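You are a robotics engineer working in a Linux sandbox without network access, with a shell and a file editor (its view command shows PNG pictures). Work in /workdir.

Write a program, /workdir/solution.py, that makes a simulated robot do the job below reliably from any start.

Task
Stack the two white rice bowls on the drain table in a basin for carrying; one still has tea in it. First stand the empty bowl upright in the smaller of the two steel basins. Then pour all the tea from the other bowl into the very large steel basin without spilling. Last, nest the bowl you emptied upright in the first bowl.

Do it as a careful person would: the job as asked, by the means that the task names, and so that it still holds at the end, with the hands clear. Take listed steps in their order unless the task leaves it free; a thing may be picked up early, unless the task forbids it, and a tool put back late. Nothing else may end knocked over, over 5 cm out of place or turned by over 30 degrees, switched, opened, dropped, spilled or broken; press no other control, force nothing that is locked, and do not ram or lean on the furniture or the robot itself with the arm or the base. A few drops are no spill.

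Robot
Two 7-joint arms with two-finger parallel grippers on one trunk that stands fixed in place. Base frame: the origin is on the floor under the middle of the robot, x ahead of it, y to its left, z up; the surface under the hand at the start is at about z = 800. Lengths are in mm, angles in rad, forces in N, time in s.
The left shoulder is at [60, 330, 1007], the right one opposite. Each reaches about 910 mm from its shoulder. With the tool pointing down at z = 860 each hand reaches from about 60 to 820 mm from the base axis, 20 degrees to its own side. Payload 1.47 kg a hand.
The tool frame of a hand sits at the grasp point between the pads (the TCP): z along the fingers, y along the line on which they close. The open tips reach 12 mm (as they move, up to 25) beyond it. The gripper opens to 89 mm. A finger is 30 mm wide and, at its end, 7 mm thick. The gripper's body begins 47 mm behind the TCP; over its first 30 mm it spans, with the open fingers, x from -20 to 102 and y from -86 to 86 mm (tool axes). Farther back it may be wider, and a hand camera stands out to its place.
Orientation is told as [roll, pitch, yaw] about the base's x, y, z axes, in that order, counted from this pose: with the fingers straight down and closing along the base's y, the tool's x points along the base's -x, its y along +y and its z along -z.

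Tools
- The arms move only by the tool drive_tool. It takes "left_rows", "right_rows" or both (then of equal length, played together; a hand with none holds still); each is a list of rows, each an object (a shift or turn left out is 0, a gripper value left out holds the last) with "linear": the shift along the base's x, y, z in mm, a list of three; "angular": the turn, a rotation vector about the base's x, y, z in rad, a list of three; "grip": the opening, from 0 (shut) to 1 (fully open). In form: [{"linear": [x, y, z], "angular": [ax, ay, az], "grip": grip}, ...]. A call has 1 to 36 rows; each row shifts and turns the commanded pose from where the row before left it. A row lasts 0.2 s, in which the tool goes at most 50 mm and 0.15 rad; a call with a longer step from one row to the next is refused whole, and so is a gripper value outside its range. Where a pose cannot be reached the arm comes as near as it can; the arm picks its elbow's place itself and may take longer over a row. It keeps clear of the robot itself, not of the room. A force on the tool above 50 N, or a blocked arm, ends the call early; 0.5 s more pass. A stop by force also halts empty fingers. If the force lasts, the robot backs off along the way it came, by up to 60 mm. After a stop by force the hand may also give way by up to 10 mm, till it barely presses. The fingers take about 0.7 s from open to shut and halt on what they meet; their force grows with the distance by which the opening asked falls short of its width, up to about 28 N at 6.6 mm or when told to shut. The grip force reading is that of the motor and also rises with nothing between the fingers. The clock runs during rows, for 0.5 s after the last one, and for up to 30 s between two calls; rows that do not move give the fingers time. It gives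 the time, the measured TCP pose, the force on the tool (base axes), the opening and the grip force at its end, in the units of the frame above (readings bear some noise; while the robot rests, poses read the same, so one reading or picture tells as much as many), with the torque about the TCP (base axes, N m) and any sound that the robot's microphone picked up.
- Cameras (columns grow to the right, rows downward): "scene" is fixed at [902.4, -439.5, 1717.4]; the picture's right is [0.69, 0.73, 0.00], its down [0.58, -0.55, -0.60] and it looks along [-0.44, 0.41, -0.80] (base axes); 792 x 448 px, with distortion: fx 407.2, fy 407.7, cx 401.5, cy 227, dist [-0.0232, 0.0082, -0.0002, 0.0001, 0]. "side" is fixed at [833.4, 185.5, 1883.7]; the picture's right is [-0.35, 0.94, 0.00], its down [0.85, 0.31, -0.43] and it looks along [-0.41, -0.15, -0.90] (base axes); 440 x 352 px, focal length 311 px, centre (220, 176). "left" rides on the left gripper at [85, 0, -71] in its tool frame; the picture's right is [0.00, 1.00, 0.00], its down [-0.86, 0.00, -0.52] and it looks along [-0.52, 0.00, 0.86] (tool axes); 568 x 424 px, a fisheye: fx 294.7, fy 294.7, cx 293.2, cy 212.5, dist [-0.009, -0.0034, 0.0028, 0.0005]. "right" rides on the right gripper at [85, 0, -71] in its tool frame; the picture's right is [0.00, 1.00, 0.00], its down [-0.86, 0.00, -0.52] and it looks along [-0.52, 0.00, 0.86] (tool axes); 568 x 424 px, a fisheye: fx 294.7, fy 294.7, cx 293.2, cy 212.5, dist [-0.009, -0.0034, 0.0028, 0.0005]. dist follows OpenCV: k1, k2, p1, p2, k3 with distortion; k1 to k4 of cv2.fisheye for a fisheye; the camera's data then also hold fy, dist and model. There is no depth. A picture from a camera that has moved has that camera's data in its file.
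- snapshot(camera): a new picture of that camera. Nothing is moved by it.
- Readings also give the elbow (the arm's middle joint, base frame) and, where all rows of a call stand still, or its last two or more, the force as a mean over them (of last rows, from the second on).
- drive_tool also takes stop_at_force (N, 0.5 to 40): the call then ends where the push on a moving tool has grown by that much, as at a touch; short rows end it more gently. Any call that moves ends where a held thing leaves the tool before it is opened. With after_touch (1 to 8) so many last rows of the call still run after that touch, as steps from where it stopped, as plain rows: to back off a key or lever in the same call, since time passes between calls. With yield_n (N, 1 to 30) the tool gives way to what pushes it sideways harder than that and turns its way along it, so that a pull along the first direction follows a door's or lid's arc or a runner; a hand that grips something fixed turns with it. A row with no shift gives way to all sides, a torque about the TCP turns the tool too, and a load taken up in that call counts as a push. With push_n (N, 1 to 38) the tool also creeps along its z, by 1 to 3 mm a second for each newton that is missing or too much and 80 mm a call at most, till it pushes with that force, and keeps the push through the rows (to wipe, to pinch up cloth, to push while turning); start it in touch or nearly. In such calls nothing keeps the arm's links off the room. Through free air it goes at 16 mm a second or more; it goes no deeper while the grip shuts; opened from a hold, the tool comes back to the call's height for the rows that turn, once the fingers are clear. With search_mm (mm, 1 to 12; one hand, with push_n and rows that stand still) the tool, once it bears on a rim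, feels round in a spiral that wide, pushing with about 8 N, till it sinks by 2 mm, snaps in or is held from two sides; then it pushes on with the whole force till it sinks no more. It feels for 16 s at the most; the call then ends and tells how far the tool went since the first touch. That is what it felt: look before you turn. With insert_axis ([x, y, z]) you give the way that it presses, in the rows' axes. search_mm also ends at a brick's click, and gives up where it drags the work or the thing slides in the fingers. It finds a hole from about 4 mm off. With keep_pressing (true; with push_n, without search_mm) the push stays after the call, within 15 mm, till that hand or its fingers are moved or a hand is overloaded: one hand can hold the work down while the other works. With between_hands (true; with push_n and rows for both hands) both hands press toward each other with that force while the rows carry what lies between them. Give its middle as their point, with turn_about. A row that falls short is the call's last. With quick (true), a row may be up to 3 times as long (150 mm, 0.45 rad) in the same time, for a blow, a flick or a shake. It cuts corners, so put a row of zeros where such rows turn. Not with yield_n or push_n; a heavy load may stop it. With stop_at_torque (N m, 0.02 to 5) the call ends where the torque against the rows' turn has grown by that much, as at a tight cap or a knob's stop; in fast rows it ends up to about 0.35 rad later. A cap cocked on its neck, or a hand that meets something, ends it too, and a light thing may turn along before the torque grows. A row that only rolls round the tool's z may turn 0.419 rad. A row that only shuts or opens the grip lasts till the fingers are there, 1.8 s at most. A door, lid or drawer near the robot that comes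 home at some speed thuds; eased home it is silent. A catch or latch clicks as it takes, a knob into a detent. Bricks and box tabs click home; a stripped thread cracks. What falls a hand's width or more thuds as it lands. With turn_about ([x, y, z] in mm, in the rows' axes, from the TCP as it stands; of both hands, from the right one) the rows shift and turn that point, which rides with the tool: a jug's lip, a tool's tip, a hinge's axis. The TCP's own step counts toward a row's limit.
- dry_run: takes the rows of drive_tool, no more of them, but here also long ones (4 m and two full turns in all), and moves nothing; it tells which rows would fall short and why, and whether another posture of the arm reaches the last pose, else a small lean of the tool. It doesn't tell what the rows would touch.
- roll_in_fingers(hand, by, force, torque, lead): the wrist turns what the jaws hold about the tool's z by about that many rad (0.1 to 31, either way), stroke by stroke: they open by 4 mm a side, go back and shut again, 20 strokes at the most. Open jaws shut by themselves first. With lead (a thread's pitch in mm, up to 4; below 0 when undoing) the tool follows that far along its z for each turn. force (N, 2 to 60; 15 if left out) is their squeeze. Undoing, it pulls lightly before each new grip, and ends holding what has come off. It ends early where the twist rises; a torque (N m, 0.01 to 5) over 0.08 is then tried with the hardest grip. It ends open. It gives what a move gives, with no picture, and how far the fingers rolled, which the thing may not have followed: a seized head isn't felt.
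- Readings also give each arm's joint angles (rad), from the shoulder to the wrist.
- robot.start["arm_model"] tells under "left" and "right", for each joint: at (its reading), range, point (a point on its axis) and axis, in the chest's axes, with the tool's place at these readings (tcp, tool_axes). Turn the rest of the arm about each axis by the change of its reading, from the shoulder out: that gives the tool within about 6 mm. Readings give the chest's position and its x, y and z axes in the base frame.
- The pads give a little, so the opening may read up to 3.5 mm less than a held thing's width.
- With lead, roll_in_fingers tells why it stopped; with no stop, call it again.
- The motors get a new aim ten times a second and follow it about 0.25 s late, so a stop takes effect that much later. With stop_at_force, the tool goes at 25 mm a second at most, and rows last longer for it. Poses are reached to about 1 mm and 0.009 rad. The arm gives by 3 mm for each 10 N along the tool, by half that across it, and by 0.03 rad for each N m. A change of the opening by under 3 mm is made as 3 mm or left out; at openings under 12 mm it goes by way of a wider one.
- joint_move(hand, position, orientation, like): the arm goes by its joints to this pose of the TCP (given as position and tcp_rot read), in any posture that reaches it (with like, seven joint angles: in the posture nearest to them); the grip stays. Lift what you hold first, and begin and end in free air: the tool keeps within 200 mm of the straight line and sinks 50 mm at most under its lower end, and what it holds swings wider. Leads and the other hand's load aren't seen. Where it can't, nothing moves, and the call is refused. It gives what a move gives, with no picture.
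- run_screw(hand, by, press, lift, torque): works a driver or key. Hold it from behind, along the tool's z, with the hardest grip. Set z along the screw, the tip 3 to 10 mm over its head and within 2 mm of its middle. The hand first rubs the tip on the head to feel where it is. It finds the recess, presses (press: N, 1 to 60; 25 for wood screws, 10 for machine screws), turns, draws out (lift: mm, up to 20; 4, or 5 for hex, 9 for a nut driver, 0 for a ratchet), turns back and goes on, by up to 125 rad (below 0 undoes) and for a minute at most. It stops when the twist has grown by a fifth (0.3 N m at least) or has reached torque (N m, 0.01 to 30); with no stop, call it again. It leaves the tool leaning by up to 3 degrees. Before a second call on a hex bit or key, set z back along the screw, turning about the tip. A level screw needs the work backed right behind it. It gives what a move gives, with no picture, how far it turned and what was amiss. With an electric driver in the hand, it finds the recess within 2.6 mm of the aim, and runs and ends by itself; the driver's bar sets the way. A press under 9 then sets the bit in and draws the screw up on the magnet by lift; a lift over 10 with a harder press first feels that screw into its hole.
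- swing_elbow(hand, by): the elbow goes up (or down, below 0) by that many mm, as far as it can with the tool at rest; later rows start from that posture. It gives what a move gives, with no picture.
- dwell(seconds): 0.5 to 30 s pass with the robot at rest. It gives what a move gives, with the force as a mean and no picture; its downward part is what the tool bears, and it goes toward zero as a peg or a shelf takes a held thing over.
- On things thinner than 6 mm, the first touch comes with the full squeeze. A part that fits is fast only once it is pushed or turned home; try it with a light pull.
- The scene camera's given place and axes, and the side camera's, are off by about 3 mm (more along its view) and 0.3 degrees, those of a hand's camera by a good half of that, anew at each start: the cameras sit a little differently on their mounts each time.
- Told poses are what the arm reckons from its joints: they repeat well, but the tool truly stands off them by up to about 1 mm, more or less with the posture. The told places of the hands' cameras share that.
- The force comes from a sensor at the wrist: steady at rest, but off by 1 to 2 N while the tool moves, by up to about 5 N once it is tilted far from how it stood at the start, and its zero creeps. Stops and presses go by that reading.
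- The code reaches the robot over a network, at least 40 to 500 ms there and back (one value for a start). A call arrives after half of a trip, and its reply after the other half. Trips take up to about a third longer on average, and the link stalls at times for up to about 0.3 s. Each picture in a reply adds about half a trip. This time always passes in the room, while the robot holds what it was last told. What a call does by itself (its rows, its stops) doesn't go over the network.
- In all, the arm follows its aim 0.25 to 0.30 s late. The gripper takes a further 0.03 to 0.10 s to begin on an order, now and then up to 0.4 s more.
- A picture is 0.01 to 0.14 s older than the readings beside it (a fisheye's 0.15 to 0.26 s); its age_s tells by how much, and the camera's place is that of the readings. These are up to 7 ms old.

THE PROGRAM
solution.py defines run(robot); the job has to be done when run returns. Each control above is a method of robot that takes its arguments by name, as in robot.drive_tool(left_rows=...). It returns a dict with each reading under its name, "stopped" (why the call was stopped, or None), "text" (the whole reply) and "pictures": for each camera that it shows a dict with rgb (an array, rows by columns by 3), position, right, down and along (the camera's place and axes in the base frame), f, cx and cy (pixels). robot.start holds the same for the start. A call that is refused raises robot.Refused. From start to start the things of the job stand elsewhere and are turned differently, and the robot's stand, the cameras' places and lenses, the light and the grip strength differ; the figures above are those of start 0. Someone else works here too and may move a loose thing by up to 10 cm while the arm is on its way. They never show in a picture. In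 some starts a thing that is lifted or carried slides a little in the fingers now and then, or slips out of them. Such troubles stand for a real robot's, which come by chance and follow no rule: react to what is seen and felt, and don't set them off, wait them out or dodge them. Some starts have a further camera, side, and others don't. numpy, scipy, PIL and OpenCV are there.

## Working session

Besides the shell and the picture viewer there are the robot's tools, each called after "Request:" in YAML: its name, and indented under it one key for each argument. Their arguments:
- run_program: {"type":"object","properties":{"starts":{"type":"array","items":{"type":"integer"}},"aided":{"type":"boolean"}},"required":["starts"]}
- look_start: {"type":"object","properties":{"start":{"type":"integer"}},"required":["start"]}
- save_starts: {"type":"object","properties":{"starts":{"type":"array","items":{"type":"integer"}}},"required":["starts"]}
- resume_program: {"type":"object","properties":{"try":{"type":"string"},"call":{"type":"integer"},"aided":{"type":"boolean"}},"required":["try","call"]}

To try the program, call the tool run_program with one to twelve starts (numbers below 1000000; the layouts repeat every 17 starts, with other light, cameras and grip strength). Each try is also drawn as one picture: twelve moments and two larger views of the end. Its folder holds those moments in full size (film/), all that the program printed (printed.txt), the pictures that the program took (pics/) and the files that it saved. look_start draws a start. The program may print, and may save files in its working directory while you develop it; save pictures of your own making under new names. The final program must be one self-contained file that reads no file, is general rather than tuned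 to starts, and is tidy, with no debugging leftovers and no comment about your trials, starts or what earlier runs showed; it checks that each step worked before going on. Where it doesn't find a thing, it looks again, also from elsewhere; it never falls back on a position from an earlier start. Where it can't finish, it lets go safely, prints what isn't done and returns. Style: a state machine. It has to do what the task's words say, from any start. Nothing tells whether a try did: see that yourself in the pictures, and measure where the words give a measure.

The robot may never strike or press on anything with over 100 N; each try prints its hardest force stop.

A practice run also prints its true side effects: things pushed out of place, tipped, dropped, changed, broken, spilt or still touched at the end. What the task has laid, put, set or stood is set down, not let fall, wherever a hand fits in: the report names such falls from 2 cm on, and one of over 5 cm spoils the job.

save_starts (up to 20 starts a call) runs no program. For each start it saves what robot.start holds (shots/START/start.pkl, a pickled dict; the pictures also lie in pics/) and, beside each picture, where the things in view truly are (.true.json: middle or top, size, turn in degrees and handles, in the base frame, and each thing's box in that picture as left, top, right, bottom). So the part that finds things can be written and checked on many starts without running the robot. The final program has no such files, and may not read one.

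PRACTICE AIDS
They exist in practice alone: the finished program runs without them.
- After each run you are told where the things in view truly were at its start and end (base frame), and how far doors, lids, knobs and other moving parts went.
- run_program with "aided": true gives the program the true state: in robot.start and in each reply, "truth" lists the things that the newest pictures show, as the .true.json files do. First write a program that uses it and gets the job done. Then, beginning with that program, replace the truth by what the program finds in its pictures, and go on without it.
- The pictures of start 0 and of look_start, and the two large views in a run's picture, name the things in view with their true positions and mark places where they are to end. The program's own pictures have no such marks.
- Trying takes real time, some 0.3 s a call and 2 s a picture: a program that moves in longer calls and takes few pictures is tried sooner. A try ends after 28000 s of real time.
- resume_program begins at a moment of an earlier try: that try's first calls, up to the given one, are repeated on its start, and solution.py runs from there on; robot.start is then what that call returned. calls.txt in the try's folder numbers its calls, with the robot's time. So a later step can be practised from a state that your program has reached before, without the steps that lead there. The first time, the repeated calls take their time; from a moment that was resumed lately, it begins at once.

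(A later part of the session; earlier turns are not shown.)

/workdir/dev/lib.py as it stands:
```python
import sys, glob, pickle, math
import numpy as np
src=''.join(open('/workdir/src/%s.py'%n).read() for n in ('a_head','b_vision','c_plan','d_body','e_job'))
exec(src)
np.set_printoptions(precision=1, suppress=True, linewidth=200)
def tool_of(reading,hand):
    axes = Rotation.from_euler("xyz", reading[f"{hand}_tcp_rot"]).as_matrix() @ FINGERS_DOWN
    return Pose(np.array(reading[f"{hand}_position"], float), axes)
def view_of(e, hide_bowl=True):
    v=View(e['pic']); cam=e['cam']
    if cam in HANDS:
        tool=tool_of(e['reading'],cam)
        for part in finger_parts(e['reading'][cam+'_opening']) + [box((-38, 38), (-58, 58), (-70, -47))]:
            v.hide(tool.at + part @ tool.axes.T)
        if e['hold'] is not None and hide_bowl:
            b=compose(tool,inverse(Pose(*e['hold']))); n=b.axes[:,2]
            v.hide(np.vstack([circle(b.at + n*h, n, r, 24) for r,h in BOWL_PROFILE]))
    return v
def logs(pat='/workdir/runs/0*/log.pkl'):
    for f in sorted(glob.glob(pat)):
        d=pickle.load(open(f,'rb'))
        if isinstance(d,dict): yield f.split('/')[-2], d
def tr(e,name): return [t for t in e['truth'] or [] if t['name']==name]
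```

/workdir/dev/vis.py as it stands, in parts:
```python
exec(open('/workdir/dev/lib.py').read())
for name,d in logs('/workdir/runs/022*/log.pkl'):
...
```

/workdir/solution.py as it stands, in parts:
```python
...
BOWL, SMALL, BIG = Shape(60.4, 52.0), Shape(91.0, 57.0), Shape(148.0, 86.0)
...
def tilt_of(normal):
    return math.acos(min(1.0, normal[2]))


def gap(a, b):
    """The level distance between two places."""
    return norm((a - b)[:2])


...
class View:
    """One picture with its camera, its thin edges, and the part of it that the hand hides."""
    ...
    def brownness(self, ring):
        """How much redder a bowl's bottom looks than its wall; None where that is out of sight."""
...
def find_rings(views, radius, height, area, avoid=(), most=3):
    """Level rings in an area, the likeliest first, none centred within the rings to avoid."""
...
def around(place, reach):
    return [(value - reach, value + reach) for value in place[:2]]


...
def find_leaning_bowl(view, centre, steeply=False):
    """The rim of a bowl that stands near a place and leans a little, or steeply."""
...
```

Request:
run_program:
  starts: [7013,7014,7015,7016,7017,31001,42002,53003,64004,75005,86006,97007]

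```text
start 7013: the program ran to its end; ended at 183 s after 71 calls; force stops 0; side effects: none; picture: runs/032_start7013/film.png
truly, at the start (base frame, mm): white rice bowl middle [700.0, -235.0, 795.0], turned -176.0 degrees; steel basin middle [471.0, 256.0, 829.0], turned 76.0 degrees; white rice bowl middle [765.0, -66.0, 795.0], turned -144.0 degrees; big steel basin middle [440.0, -240.0, 843.0], turned -90.0 degrees; bowl top [700.0, -235.0, 777.0], turned -176.0 degrees
truly, at the end (base frame, mm): white rice bowl middle [476.0, 257.0, 831.0], turned 164.0 degrees; steel basin middle [471.0, 256.0, 829.0], turned 76.0 degrees; white rice bowl middle [475.0, 256.0, 843.0], turned -115.0 degrees; big steel basin middle [440.0, -240.0, 843.0], turned -90.0 degrees; bowl top [476.0, 257.0, 813.0], turned 164.0 degrees
Done: the tea is in the big basin and the bowls are stacked in the small one.

start 7014: the program ran to its end; ended at 178 s after 70 calls; force stops 0; side effects: none; picture: runs/032_start7014/film.png
truly, at the start (base frame, mm): white rice bowl middle [631.0, -152.0, 795.0], turned 98.0 degrees; steel basin middle [433.0, 152.0, 829.0], turned -5.0 degrees; white rice bowl middle [700.0, 89.0, 795.0], turned 133.0 degrees; big steel basin middle [340.0, -140.0, 843.0], turned -90.0 degrees; bowl top [631.0, -152.0, 777.0], turned 98.0 degrees
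truly, at the end (base frame, mm): white rice bowl middle [436.0, 151.0, 831.0], turned 91.0 degrees; steel basin middle [432.0, 151.0, 829.0], turned -4.0 degrees; white rice bowl middle [435.0, 150.0, 844.0], turned 150.0 degrees; big steel basin middle [340.0, -140.0, 843.0], turned -90.0 degrees; bowl top [436.0, 151.0, 813.0], turned 91.0 degrees
Done: the tea is in the big basin and the bowls are stacked in the small one.

start 7015: the program ran to its end; ended at 203 s after 76 calls; force stops 0; side effects: none; picture: runs/032_start7015/film.png
truly, at the start (base frame, mm): white rice bowl middle [631.0, -102.0, 795.0], turned 98.0 degrees; steel basin middle [328.0, 399.0, 829.0], turned -70.0 degrees; white rice bowl middle [729.0, 236.0, 795.0], turned 75.0 degrees; big steel basin middle [340.0, -90.0, 843.0], turned -90.0 degrees; bowl top [631.0, -102.0, 777.0], turned 98.0 degrees
truly, at the end (base frame, mm): white rice bowl middle [331.0, 397.0, 831.0], turned 107.0 degrees; steel basin middle [328.0, 398.0, 829.0], turned -70.0 degrees; white rice bowl middle [332.0, 396.0, 843.0], turned -149.0 degrees; big steel basin middle [340.0, -90.0, 843.0], turned -90.0 degrees; bowl top [331.0, 397.0, 813.0], turned 107.0 degrees
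Done: the tea is in the big basin and the bowls are stacked in the small one.

start 7016: the program ran to its end; ended at 202 s after 94 calls; force stops 0; side effects: none; picture: runs/032_start7016/film.png
truly, at the start (base frame, mm): white rice bowl middle [631.0, -102.0, 795.0], turned 98.0 degrees; steel basin middle [378.0, 391.0, 829.0], turned -149.0 degrees; white rice bowl middle [711.0, 76.0, 795.0], turned -139.0 degrees; big steel basin middle [340.0, -90.0, 843.0], turned -90.0 degrees; bowl top [631.0, -102.0, 777.0], turned 98.0 degrees
truly, at the end (base frame, mm): white rice bowl middle [387.0, 389.0, 831.0], turned 96.0 degrees; steel basin middle [378.0, 391.0, 829.0], turned -149.0 degrees; white rice bowl middle [387.0, 389.0, 841.0], turned -103.0 degrees; big steel basin middle [340.0, -90.0, 843.0], turned -90.0 degrees; bowl top [387.0, 389.0, 813.0], turned 96.0 degrees
The tea bowl has slid in the fingers; taking it anew.
The upper bowl leans a little; seating it anew.
Done: the tea is in the big basin and the bowls are stacked in the small one.

start 7017: the program ran to its end; ended at 201 s after 78 calls; force stops 0; side effects: none; picture: runs/032_start7017/film.png
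truly, at the start (base frame, mm): white rice bowl middle [631.0, -152.0, 795.0], turned 98.0 degrees; steel basin middle [385.0, 142.0, 829.0], turned 87.0 degrees; white rice bowl middle [650.0, 11.0, 795.0], turned 157.0 degrees; big steel basin middle [340.0, -140.0, 843.0], turned -90.0 degrees; bowl top [631.0, -152.0, 777.0], turned 98.0 degrees
truly, at the end (base frame, mm): white rice bowl middle [383.0, 135.0, 831.0], turned 18.0 degrees; steel basin middle [385.0, 142.0, 829.0], turned 87.0 degrees; white rice bowl middle [383.0, 134.0, 842.0], turned 159.0 degrees; big steel basin middle [340.0, -140.0, 843.0], turned -90.0 degrees; bowl top [383.0, 135.0, 813.0], turned 18.0 degrees
Done: the tea is in the big basin and the bowls are stacked in the small one.

start 31001: the program ran to its end; ended at 173 s after 71 calls; force stops 0; side effects: none; picture: runs/032_start31001/film.png
truly, at the start (base frame, mm): white rice bowl middle [631.0, -152.0, 795.0], turned 98.0 degrees; steel basin middle [433.0, 152.0, 829.0], turned -5.0 degrees; white rice bowl middle [700.0, 89.0, 795.0], turned 133.0 degrees; big steel basin middle [340.0, -140.0, 843.0], turned -90.0 degrees; bowl top [631.0, -152.0, 777.0], turned 98.0 degrees
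truly, at the end (base frame, mm): white rice bowl middle [436.0, 156.0, 831.0], turned 93.0 degrees; steel basin middle [433.0, 152.0, 829.0], turned -5.0 degrees; white rice bowl middle [436.0, 155.0, 843.0], turned 156.0 degrees; big steel basin middle [340.0, -140.0, 843.0], turned -90.0 degrees; bowl top [436.0, 156.0, 813.0], turned 93.0 degrees
Done: the tea is in the big basin and the bowls are stacked in the small one.

start 42002: the program ran to its end; ended at 175 s after 72 calls; force stops 0; side effects: none; picture: runs/032_start42002/film.png
truly, at the start (base frame, mm): white rice bowl middle [631.0, -102.0, 795.0], turned 98.0 degrees; steel basin middle [378.0, 391.0, 829.0], turned -149.0 degrees; white rice bowl middle [711.0, 76.0, 795.0], turned -139.0 degrees; big steel basin middle [340.0, -90.0, 843.0], turned -90.0 degrees; bowl top [631.0, -102.0, 777.0], turned 98.0 degrees
truly, at the end (base frame, mm): white rice bowl middle [380.0, 394.0, 831.0], turned 101.0 degrees; steel basin middle [378.0, 391.0, 829.0], turned -149.0 degrees; white rice bowl middle [380.0, 394.0, 840.0], turned -101.0 degrees; big steel basin middle [340.0, -90.0, 843.0], turned -90.0 degrees; bowl top [380.0, 394.0, 813.0], turned 101.0 degrees
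Done: the tea is in the big basin and the bowls are stacked in the small one.

start 53003: the program ran to its end; ended at 172 s after 65 calls; force stops 0; side effects: none; picture: runs/032_start53003/film.png
truly, at the start (base frame, mm): white rice bowl middle [631.0, -52.0, 795.0], turned 98.0 degrees; steel basin middle [367.0, 371.0, 829.0], turned -41.0 degrees; white rice bowl middle [625.0, 135.0, 795.0], turned 137.0 degrees; big steel basin middle [340.0, -40.0, 843.0], turned -90.0 degrees; bowl top [631.0, -52.0, 777.0], turned 98.0 degrees
truly, at the end (base frame, mm): white rice bowl middle [369.0, 374.0, 831.0], turned 121.0 degrees; steel basin middle [367.0, 371.0, 829.0], turned -41.0 degrees; white rice bowl middle [369.0, 374.0, 840.0], turned 144.0 degrees; big steel basin middle [340.0, -40.0, 843.0], turned -90.0 degrees; bowl top [369.0, 374.0, 813.0], turned 121.0 degrees
Done: the tea is in the big basin and the bowls are stacked in the small one.

start 64004: the program ran to its end; ended at 186 s after 72 calls; force stops 0; side effects: none; picture: runs/032_start64004/film.png
truly, at the start (base frame, mm): white rice bowl middle [681.0, -152.0, 795.0], turned 98.0 degrees; steel basin middle [408.0, 333.0, 829.0], turned 87.0 degrees; white rice bowl middle [689.0, 30.0, 795.0], turned -91.0 degrees; big steel basin middle [390.0, -140.0, 843.0], turned -90.0 degrees; bowl top [681.0, -152.0, 777.0], turned 98.0 degrees
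truly, at the end (base frame, mm): white rice bowl middle [410.0, 335.0, 831.0], turned 104.0 degrees; steel basin middle [408.0, 333.0, 829.0], turned 87.0 degrees; white rice bowl middle [409.0, 333.0, 843.0], turned -58.0 degrees; big steel basin middle [390.0, -140.0, 843.0], turned -90.0 degrees; bowl top [410.0, 335.0, 813.0], turned 104.0 degrees
Done: the tea is in the big basin and the bowls are stacked in the small one.

start 75005: the program ran to its end; ended at 213 s after 77 calls; force stops 0; side effects: none; picture: runs/032_start75005/film.png
truly, at the start (base frame, mm): white rice bowl middle [681.0, -102.0, 795.0], turned 98.0 degrees; steel basin middle [421.0, 456.0, 829.0], turned 41.0 degrees; white rice bowl middle [758.0, 57.0, 795.0], turned -174.0 degrees; big steel basin middle [390.0, -90.0, 843.0], turned -90.0 degrees; bowl top [681.0, -102.0, 777.0], turned 98.0 degrees
truly, at the end (base frame, mm): white rice bowl middle [424.0, 456.0, 831.0], turned 106.0 degrees; steel basin middle [421.0, 456.0, 829.0], turned 41.0 degrees; white rice bowl middle [423.0, 457.0, 843.0], turned 166.0 degrees; big steel basin middle [390.0, -90.0, 843.0], turned -90.0 degrees; bowl top [424.0, 456.0, 813.0], turned 106.0 degrees
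Done: the tea is in the big basin and the bowls are stacked in the small one.

start 86006: the program ran to its end; ended at 172 s after 70 calls; force stops 0; side effects: none; picture: runs/032_start86006/film.png
truly, at the start (base frame, mm): white rice bowl middle [689.0, -78.0, 795.0], turned -79.0 degrees; steel basin middle [386.0, 229.0, 829.0], turned -1.0 degrees; white rice bowl middle [641.0, 113.0, 795.0], turned -116.0 degrees; big steel basin middle [340.0, -190.0, 843.0], turned -90.0 degrees; bowl top [689.0, -78.0, 777.0], turned -79.0 degrees
truly, at the end (base frame, mm): white rice bowl middle [385.0, 233.0, 831.0], turned -43.0 degrees; steel basin middle [386.0, 229.0, 829.0], turned -1.0 degrees; white rice bowl middle [385.0, 233.0, 840.0], turned -111.0 degrees; big steel basin middle [340.0, -190.0, 843.0], turned -90.0 degrees; bowl top [385.0, 233.0, 813.0], turned -43.0 degrees
Done: the tea is in the big basin and the bowls are stacked in the small one.

start 97007: the program ran to its end; ended at 189 s after 70 calls; force stops 0; side effects: none; picture: runs/032_start97007/film.png
truly, at the start (base frame, mm): white rice bowl middle [681.0, -102.0, 795.0], turned 98.0 degrees; steel basin middle [492.0, 212.0, 829.0], turned 81.0 degrees; white rice bowl middle [764.0, 82.0, 795.0], turned 99.0 degrees; big steel basin middle [390.0, -90.0, 843.0], turned -90.0 degrees; bowl top [681.0, -102.0, 777.0], turned 98.0 degrees
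truly, at the end (base frame, mm): white rice bowl middle [494.0, 211.0, 831.0], turned 89.0 degrees; steel basin middle [491.0, 211.0, 829.0], turned 81.0 degrees; white rice bowl middle [494.0, 211.0, 840.0], turned 111.0 degrees; big steel basin middle [390.0, -90.0, 843.0], turned -90.0 degrees; bowl top [494.0, 211.0, 813.0], turned 89.0 degrees
Done: the tea is in the big basin and the bowls are stacked in the small one.
```

```bash
cd /workdir && cat > dev/check.py <<'EOF'
import json
exec(open('/workdir/dev/lib.py').read())
def load(f):
    p=json.load(open(f[:-4]+'.json')); p['rgb']=cv2.imread(f)[...,::-1]; p['position']=np.array(p['position']); return p
cells=[]
for d in sorted((d for a in sys.argv[1:] for d in glob.glob(a)),key=lambda d:int(d.split('start')[-1])):
    n=int(d.split('start')[-1]); T=json.load(open(f'shots/{n%17}/pics/000_scene.true.json'))['things']
    big,small=[np.array([t for t in T if t['name']==k][0]['centre'],float) for k in ('big steel basin','steel basin')]
    fs=sorted(f for f in glob.glob(d+'/pics/*.png') if f.endswith(('left.png','right.png')))
    over=[f for f in fs if gap(np.array(json.load(open(f[:-4]+'.json'))['position']),big)<190][-1]
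    v=View(load(fs[-1])); r=max(find_rings([v],BOWL.radius,866,around(small,30)),key=lambda r:r.support); r=find_leaning_bowl(v,r.centre)
    lean=math.degrees(tilt_of(r.normal)); print(n,'lean %.1f support %.2f brown %.2f'%(lean,r.support,v.brownness(r)))
    ims=[]
    for f in (over,fs[-1]):
        im=np.clip((cv2.imread(f)/255.)**0.7*290,0,255).astype(np.uint8)
        ims.append(cv2.resize(im[20:400,94:474],(200,200),interpolation=cv2.INTER_AREA))
    c=np.hstack(ims); cv2.putText(c,str(n),(4,18),0,0.6,(0,255,255),2); cells.append(c)
cv2.imwrite('pics/check.png',np.vstack([np.hstack(cells[i:i+4]) for i in range(0,len(cells),4)]))
EOF
python3 dev/check.py 'runs/031_*' 'runs/032_*'; md5sum solution.py runs/032_start97007/solution.py
```

```text
7001 lean 0.1 support 0.90 brown 0.09
7002 lean 1.8 support 0.85 brown 0.10
7003 lean 0.7 support 0.89 brown 0.08
7004 lean 1.3 support 0.87 brown 0.06
7005 lean 1.4 support 0.90 brown 0.03
7006 lean 0.9 support 0.89 brown 0.10
7007 lean 0.6 support 0.79 brown 0.04
7008 lean 3.3 support 0.91 brown 0.10
7009 lean 1.3 support 0.87 brown 0.07
7010 lean 2.5 support 0.90 brown 0.11
7011 lean 3.4 support 0.92 brown 0.09
7012 lean 0.3 support 0.87 brown 0.10
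7013 lean 2.5 support 0.85 brown 0.10
7014 lean 3.0 support 0.91 brown 0.08
7015 lean 2.6 support 0.92 brown 0.10
7016 lean 0.3 support 0.89 brown 0.08
7017 lean 1.3 support 0.90 brown 0.05
31001 lean 2.9 support 0.89 brown 0.09
42002 lean 0.3 support 0.87 brown 0.09
53003 lean 0.8 support 0.84 brown 0.10
64004 lean 3.5 support 0.84 brown 0.10
75005 lean 1.9 support 0.89 brown 0.05
86006 lean 0.6 support 0.86 brown 0.05
97007 lean 0.1 support 0.87 brown 0.09
894c981c05a21ca3af624a1b1fc8fd19  solution.py
894c981c05a21ca3af624a1b1fc8fd19  runs/032_start97007/solution.py
```

View /workdir/pics/check.png

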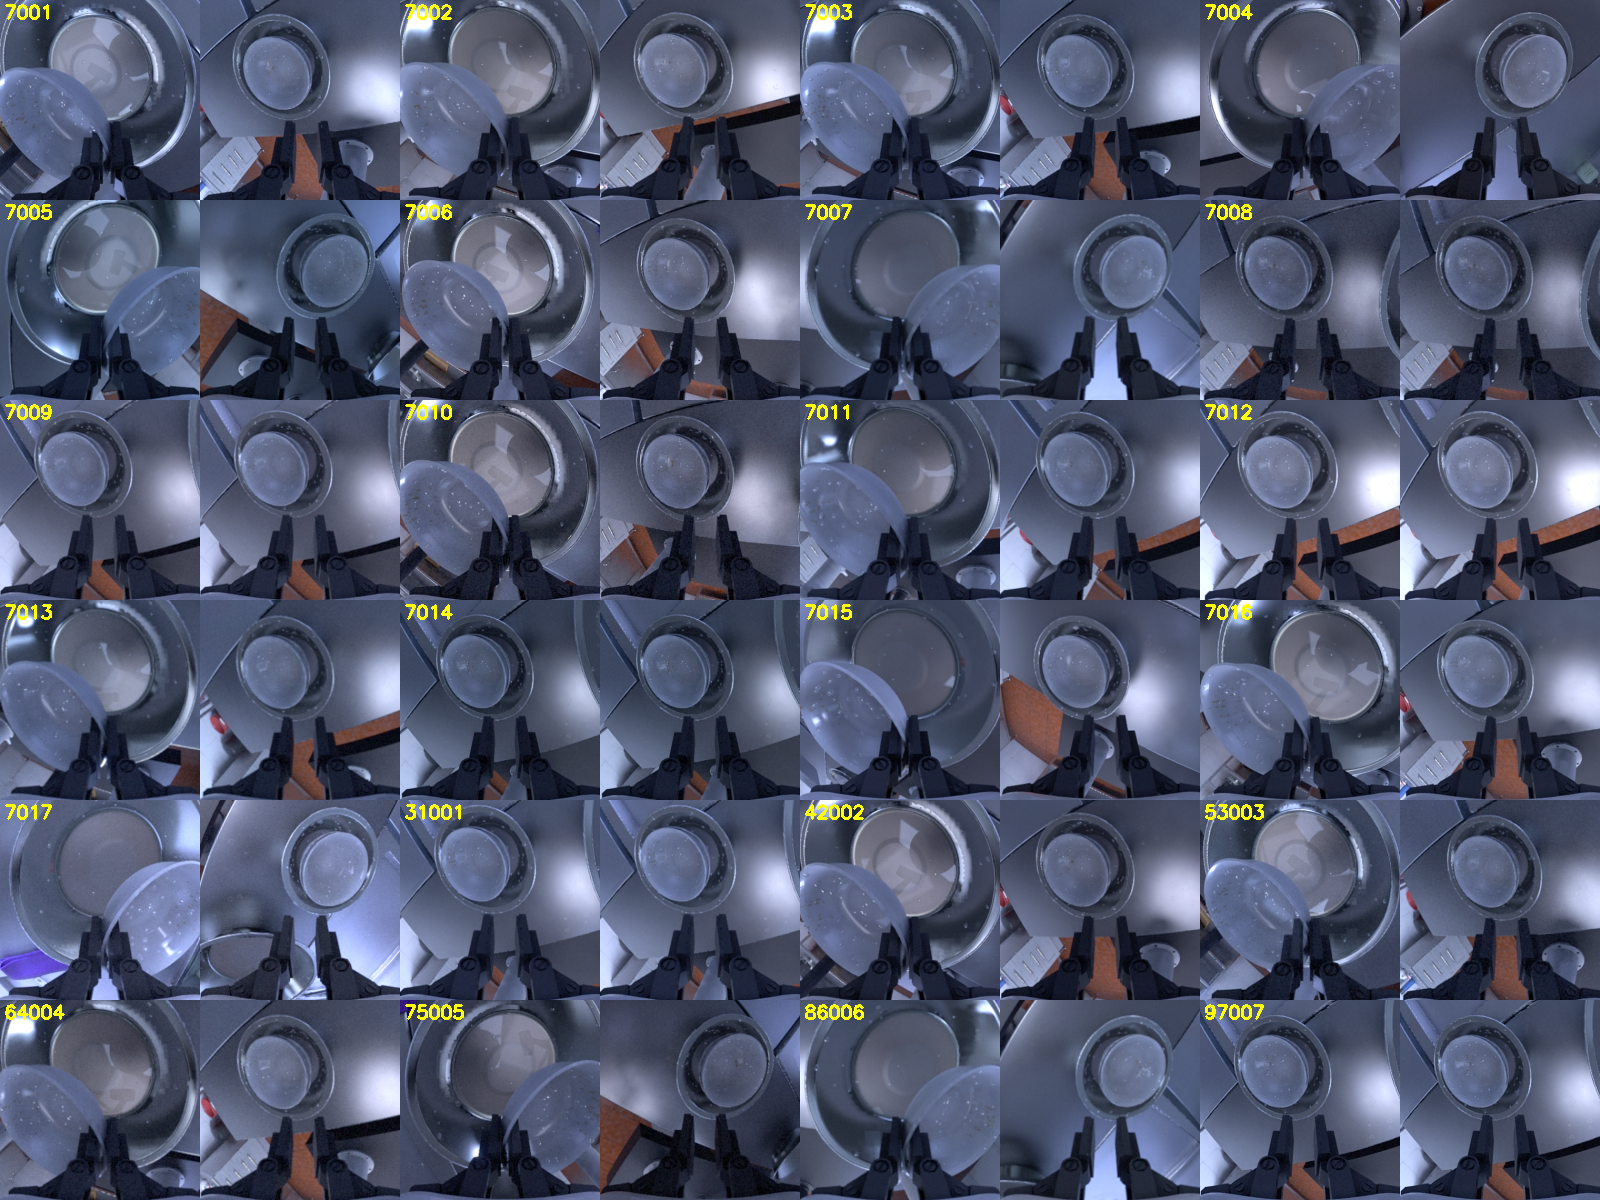

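```bash
cd /workdir && python3 - <<'EOF'
import glob,cv2,numpy as np,json
rows=[]
for s in (7008,7009,7012,7014,31001,97007):
    d=glob.glob(f'runs/03[12]_start{s}')[0]
    fs=sorted(f for f in glob.glob(d+'/pics/*.png') if f.endswith(('left.png','right.png')))
    k=max(range(2,len(fs)),key=lambda i:json.load(open(fs[i][:-4]+'.json'))['along'][2])
    ims=[cv2.resize(np.clip((cv2.imread(f)/255.)**0.7*290,0,255).astype(np.uint8),(240,180),interpolation=cv2.INTER_AREA) for f in fs[k-3:k+3]]
    r=np.hstack(ims); cv2.putText(r,str(s),(4,18),0,0.6,(0,255,255),2); rows.append(r)
cv2.imwrite('pics/m.png',np.vstack(rows))
EOF
```

```text
(no output)
```

View /workdir/pics/m.png

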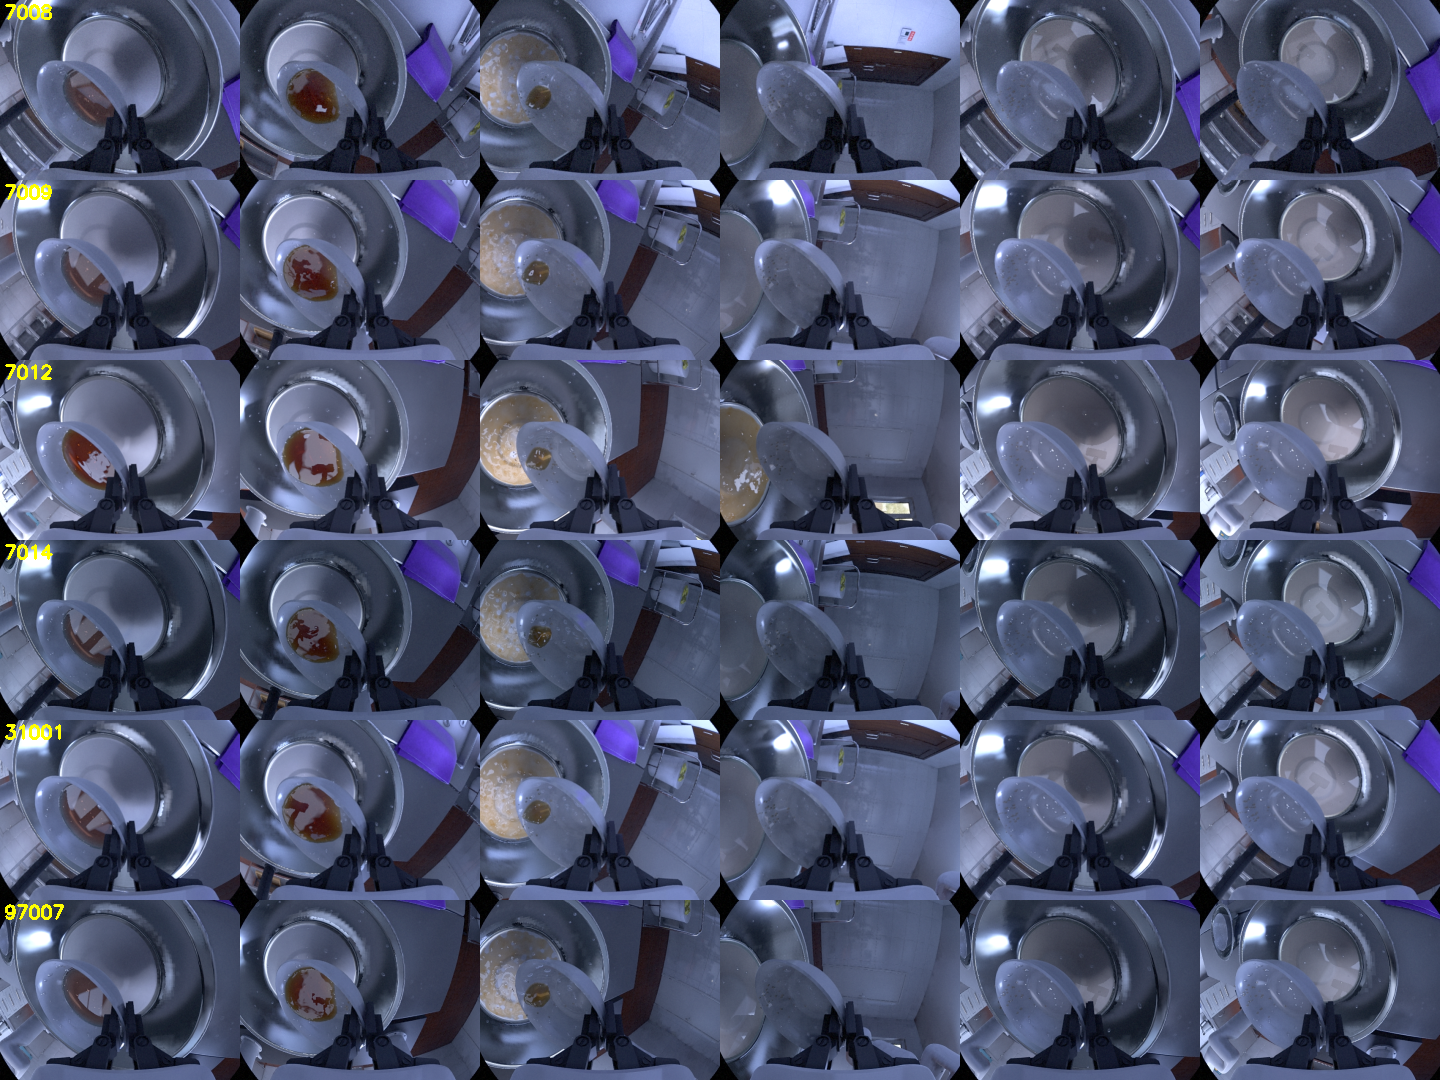

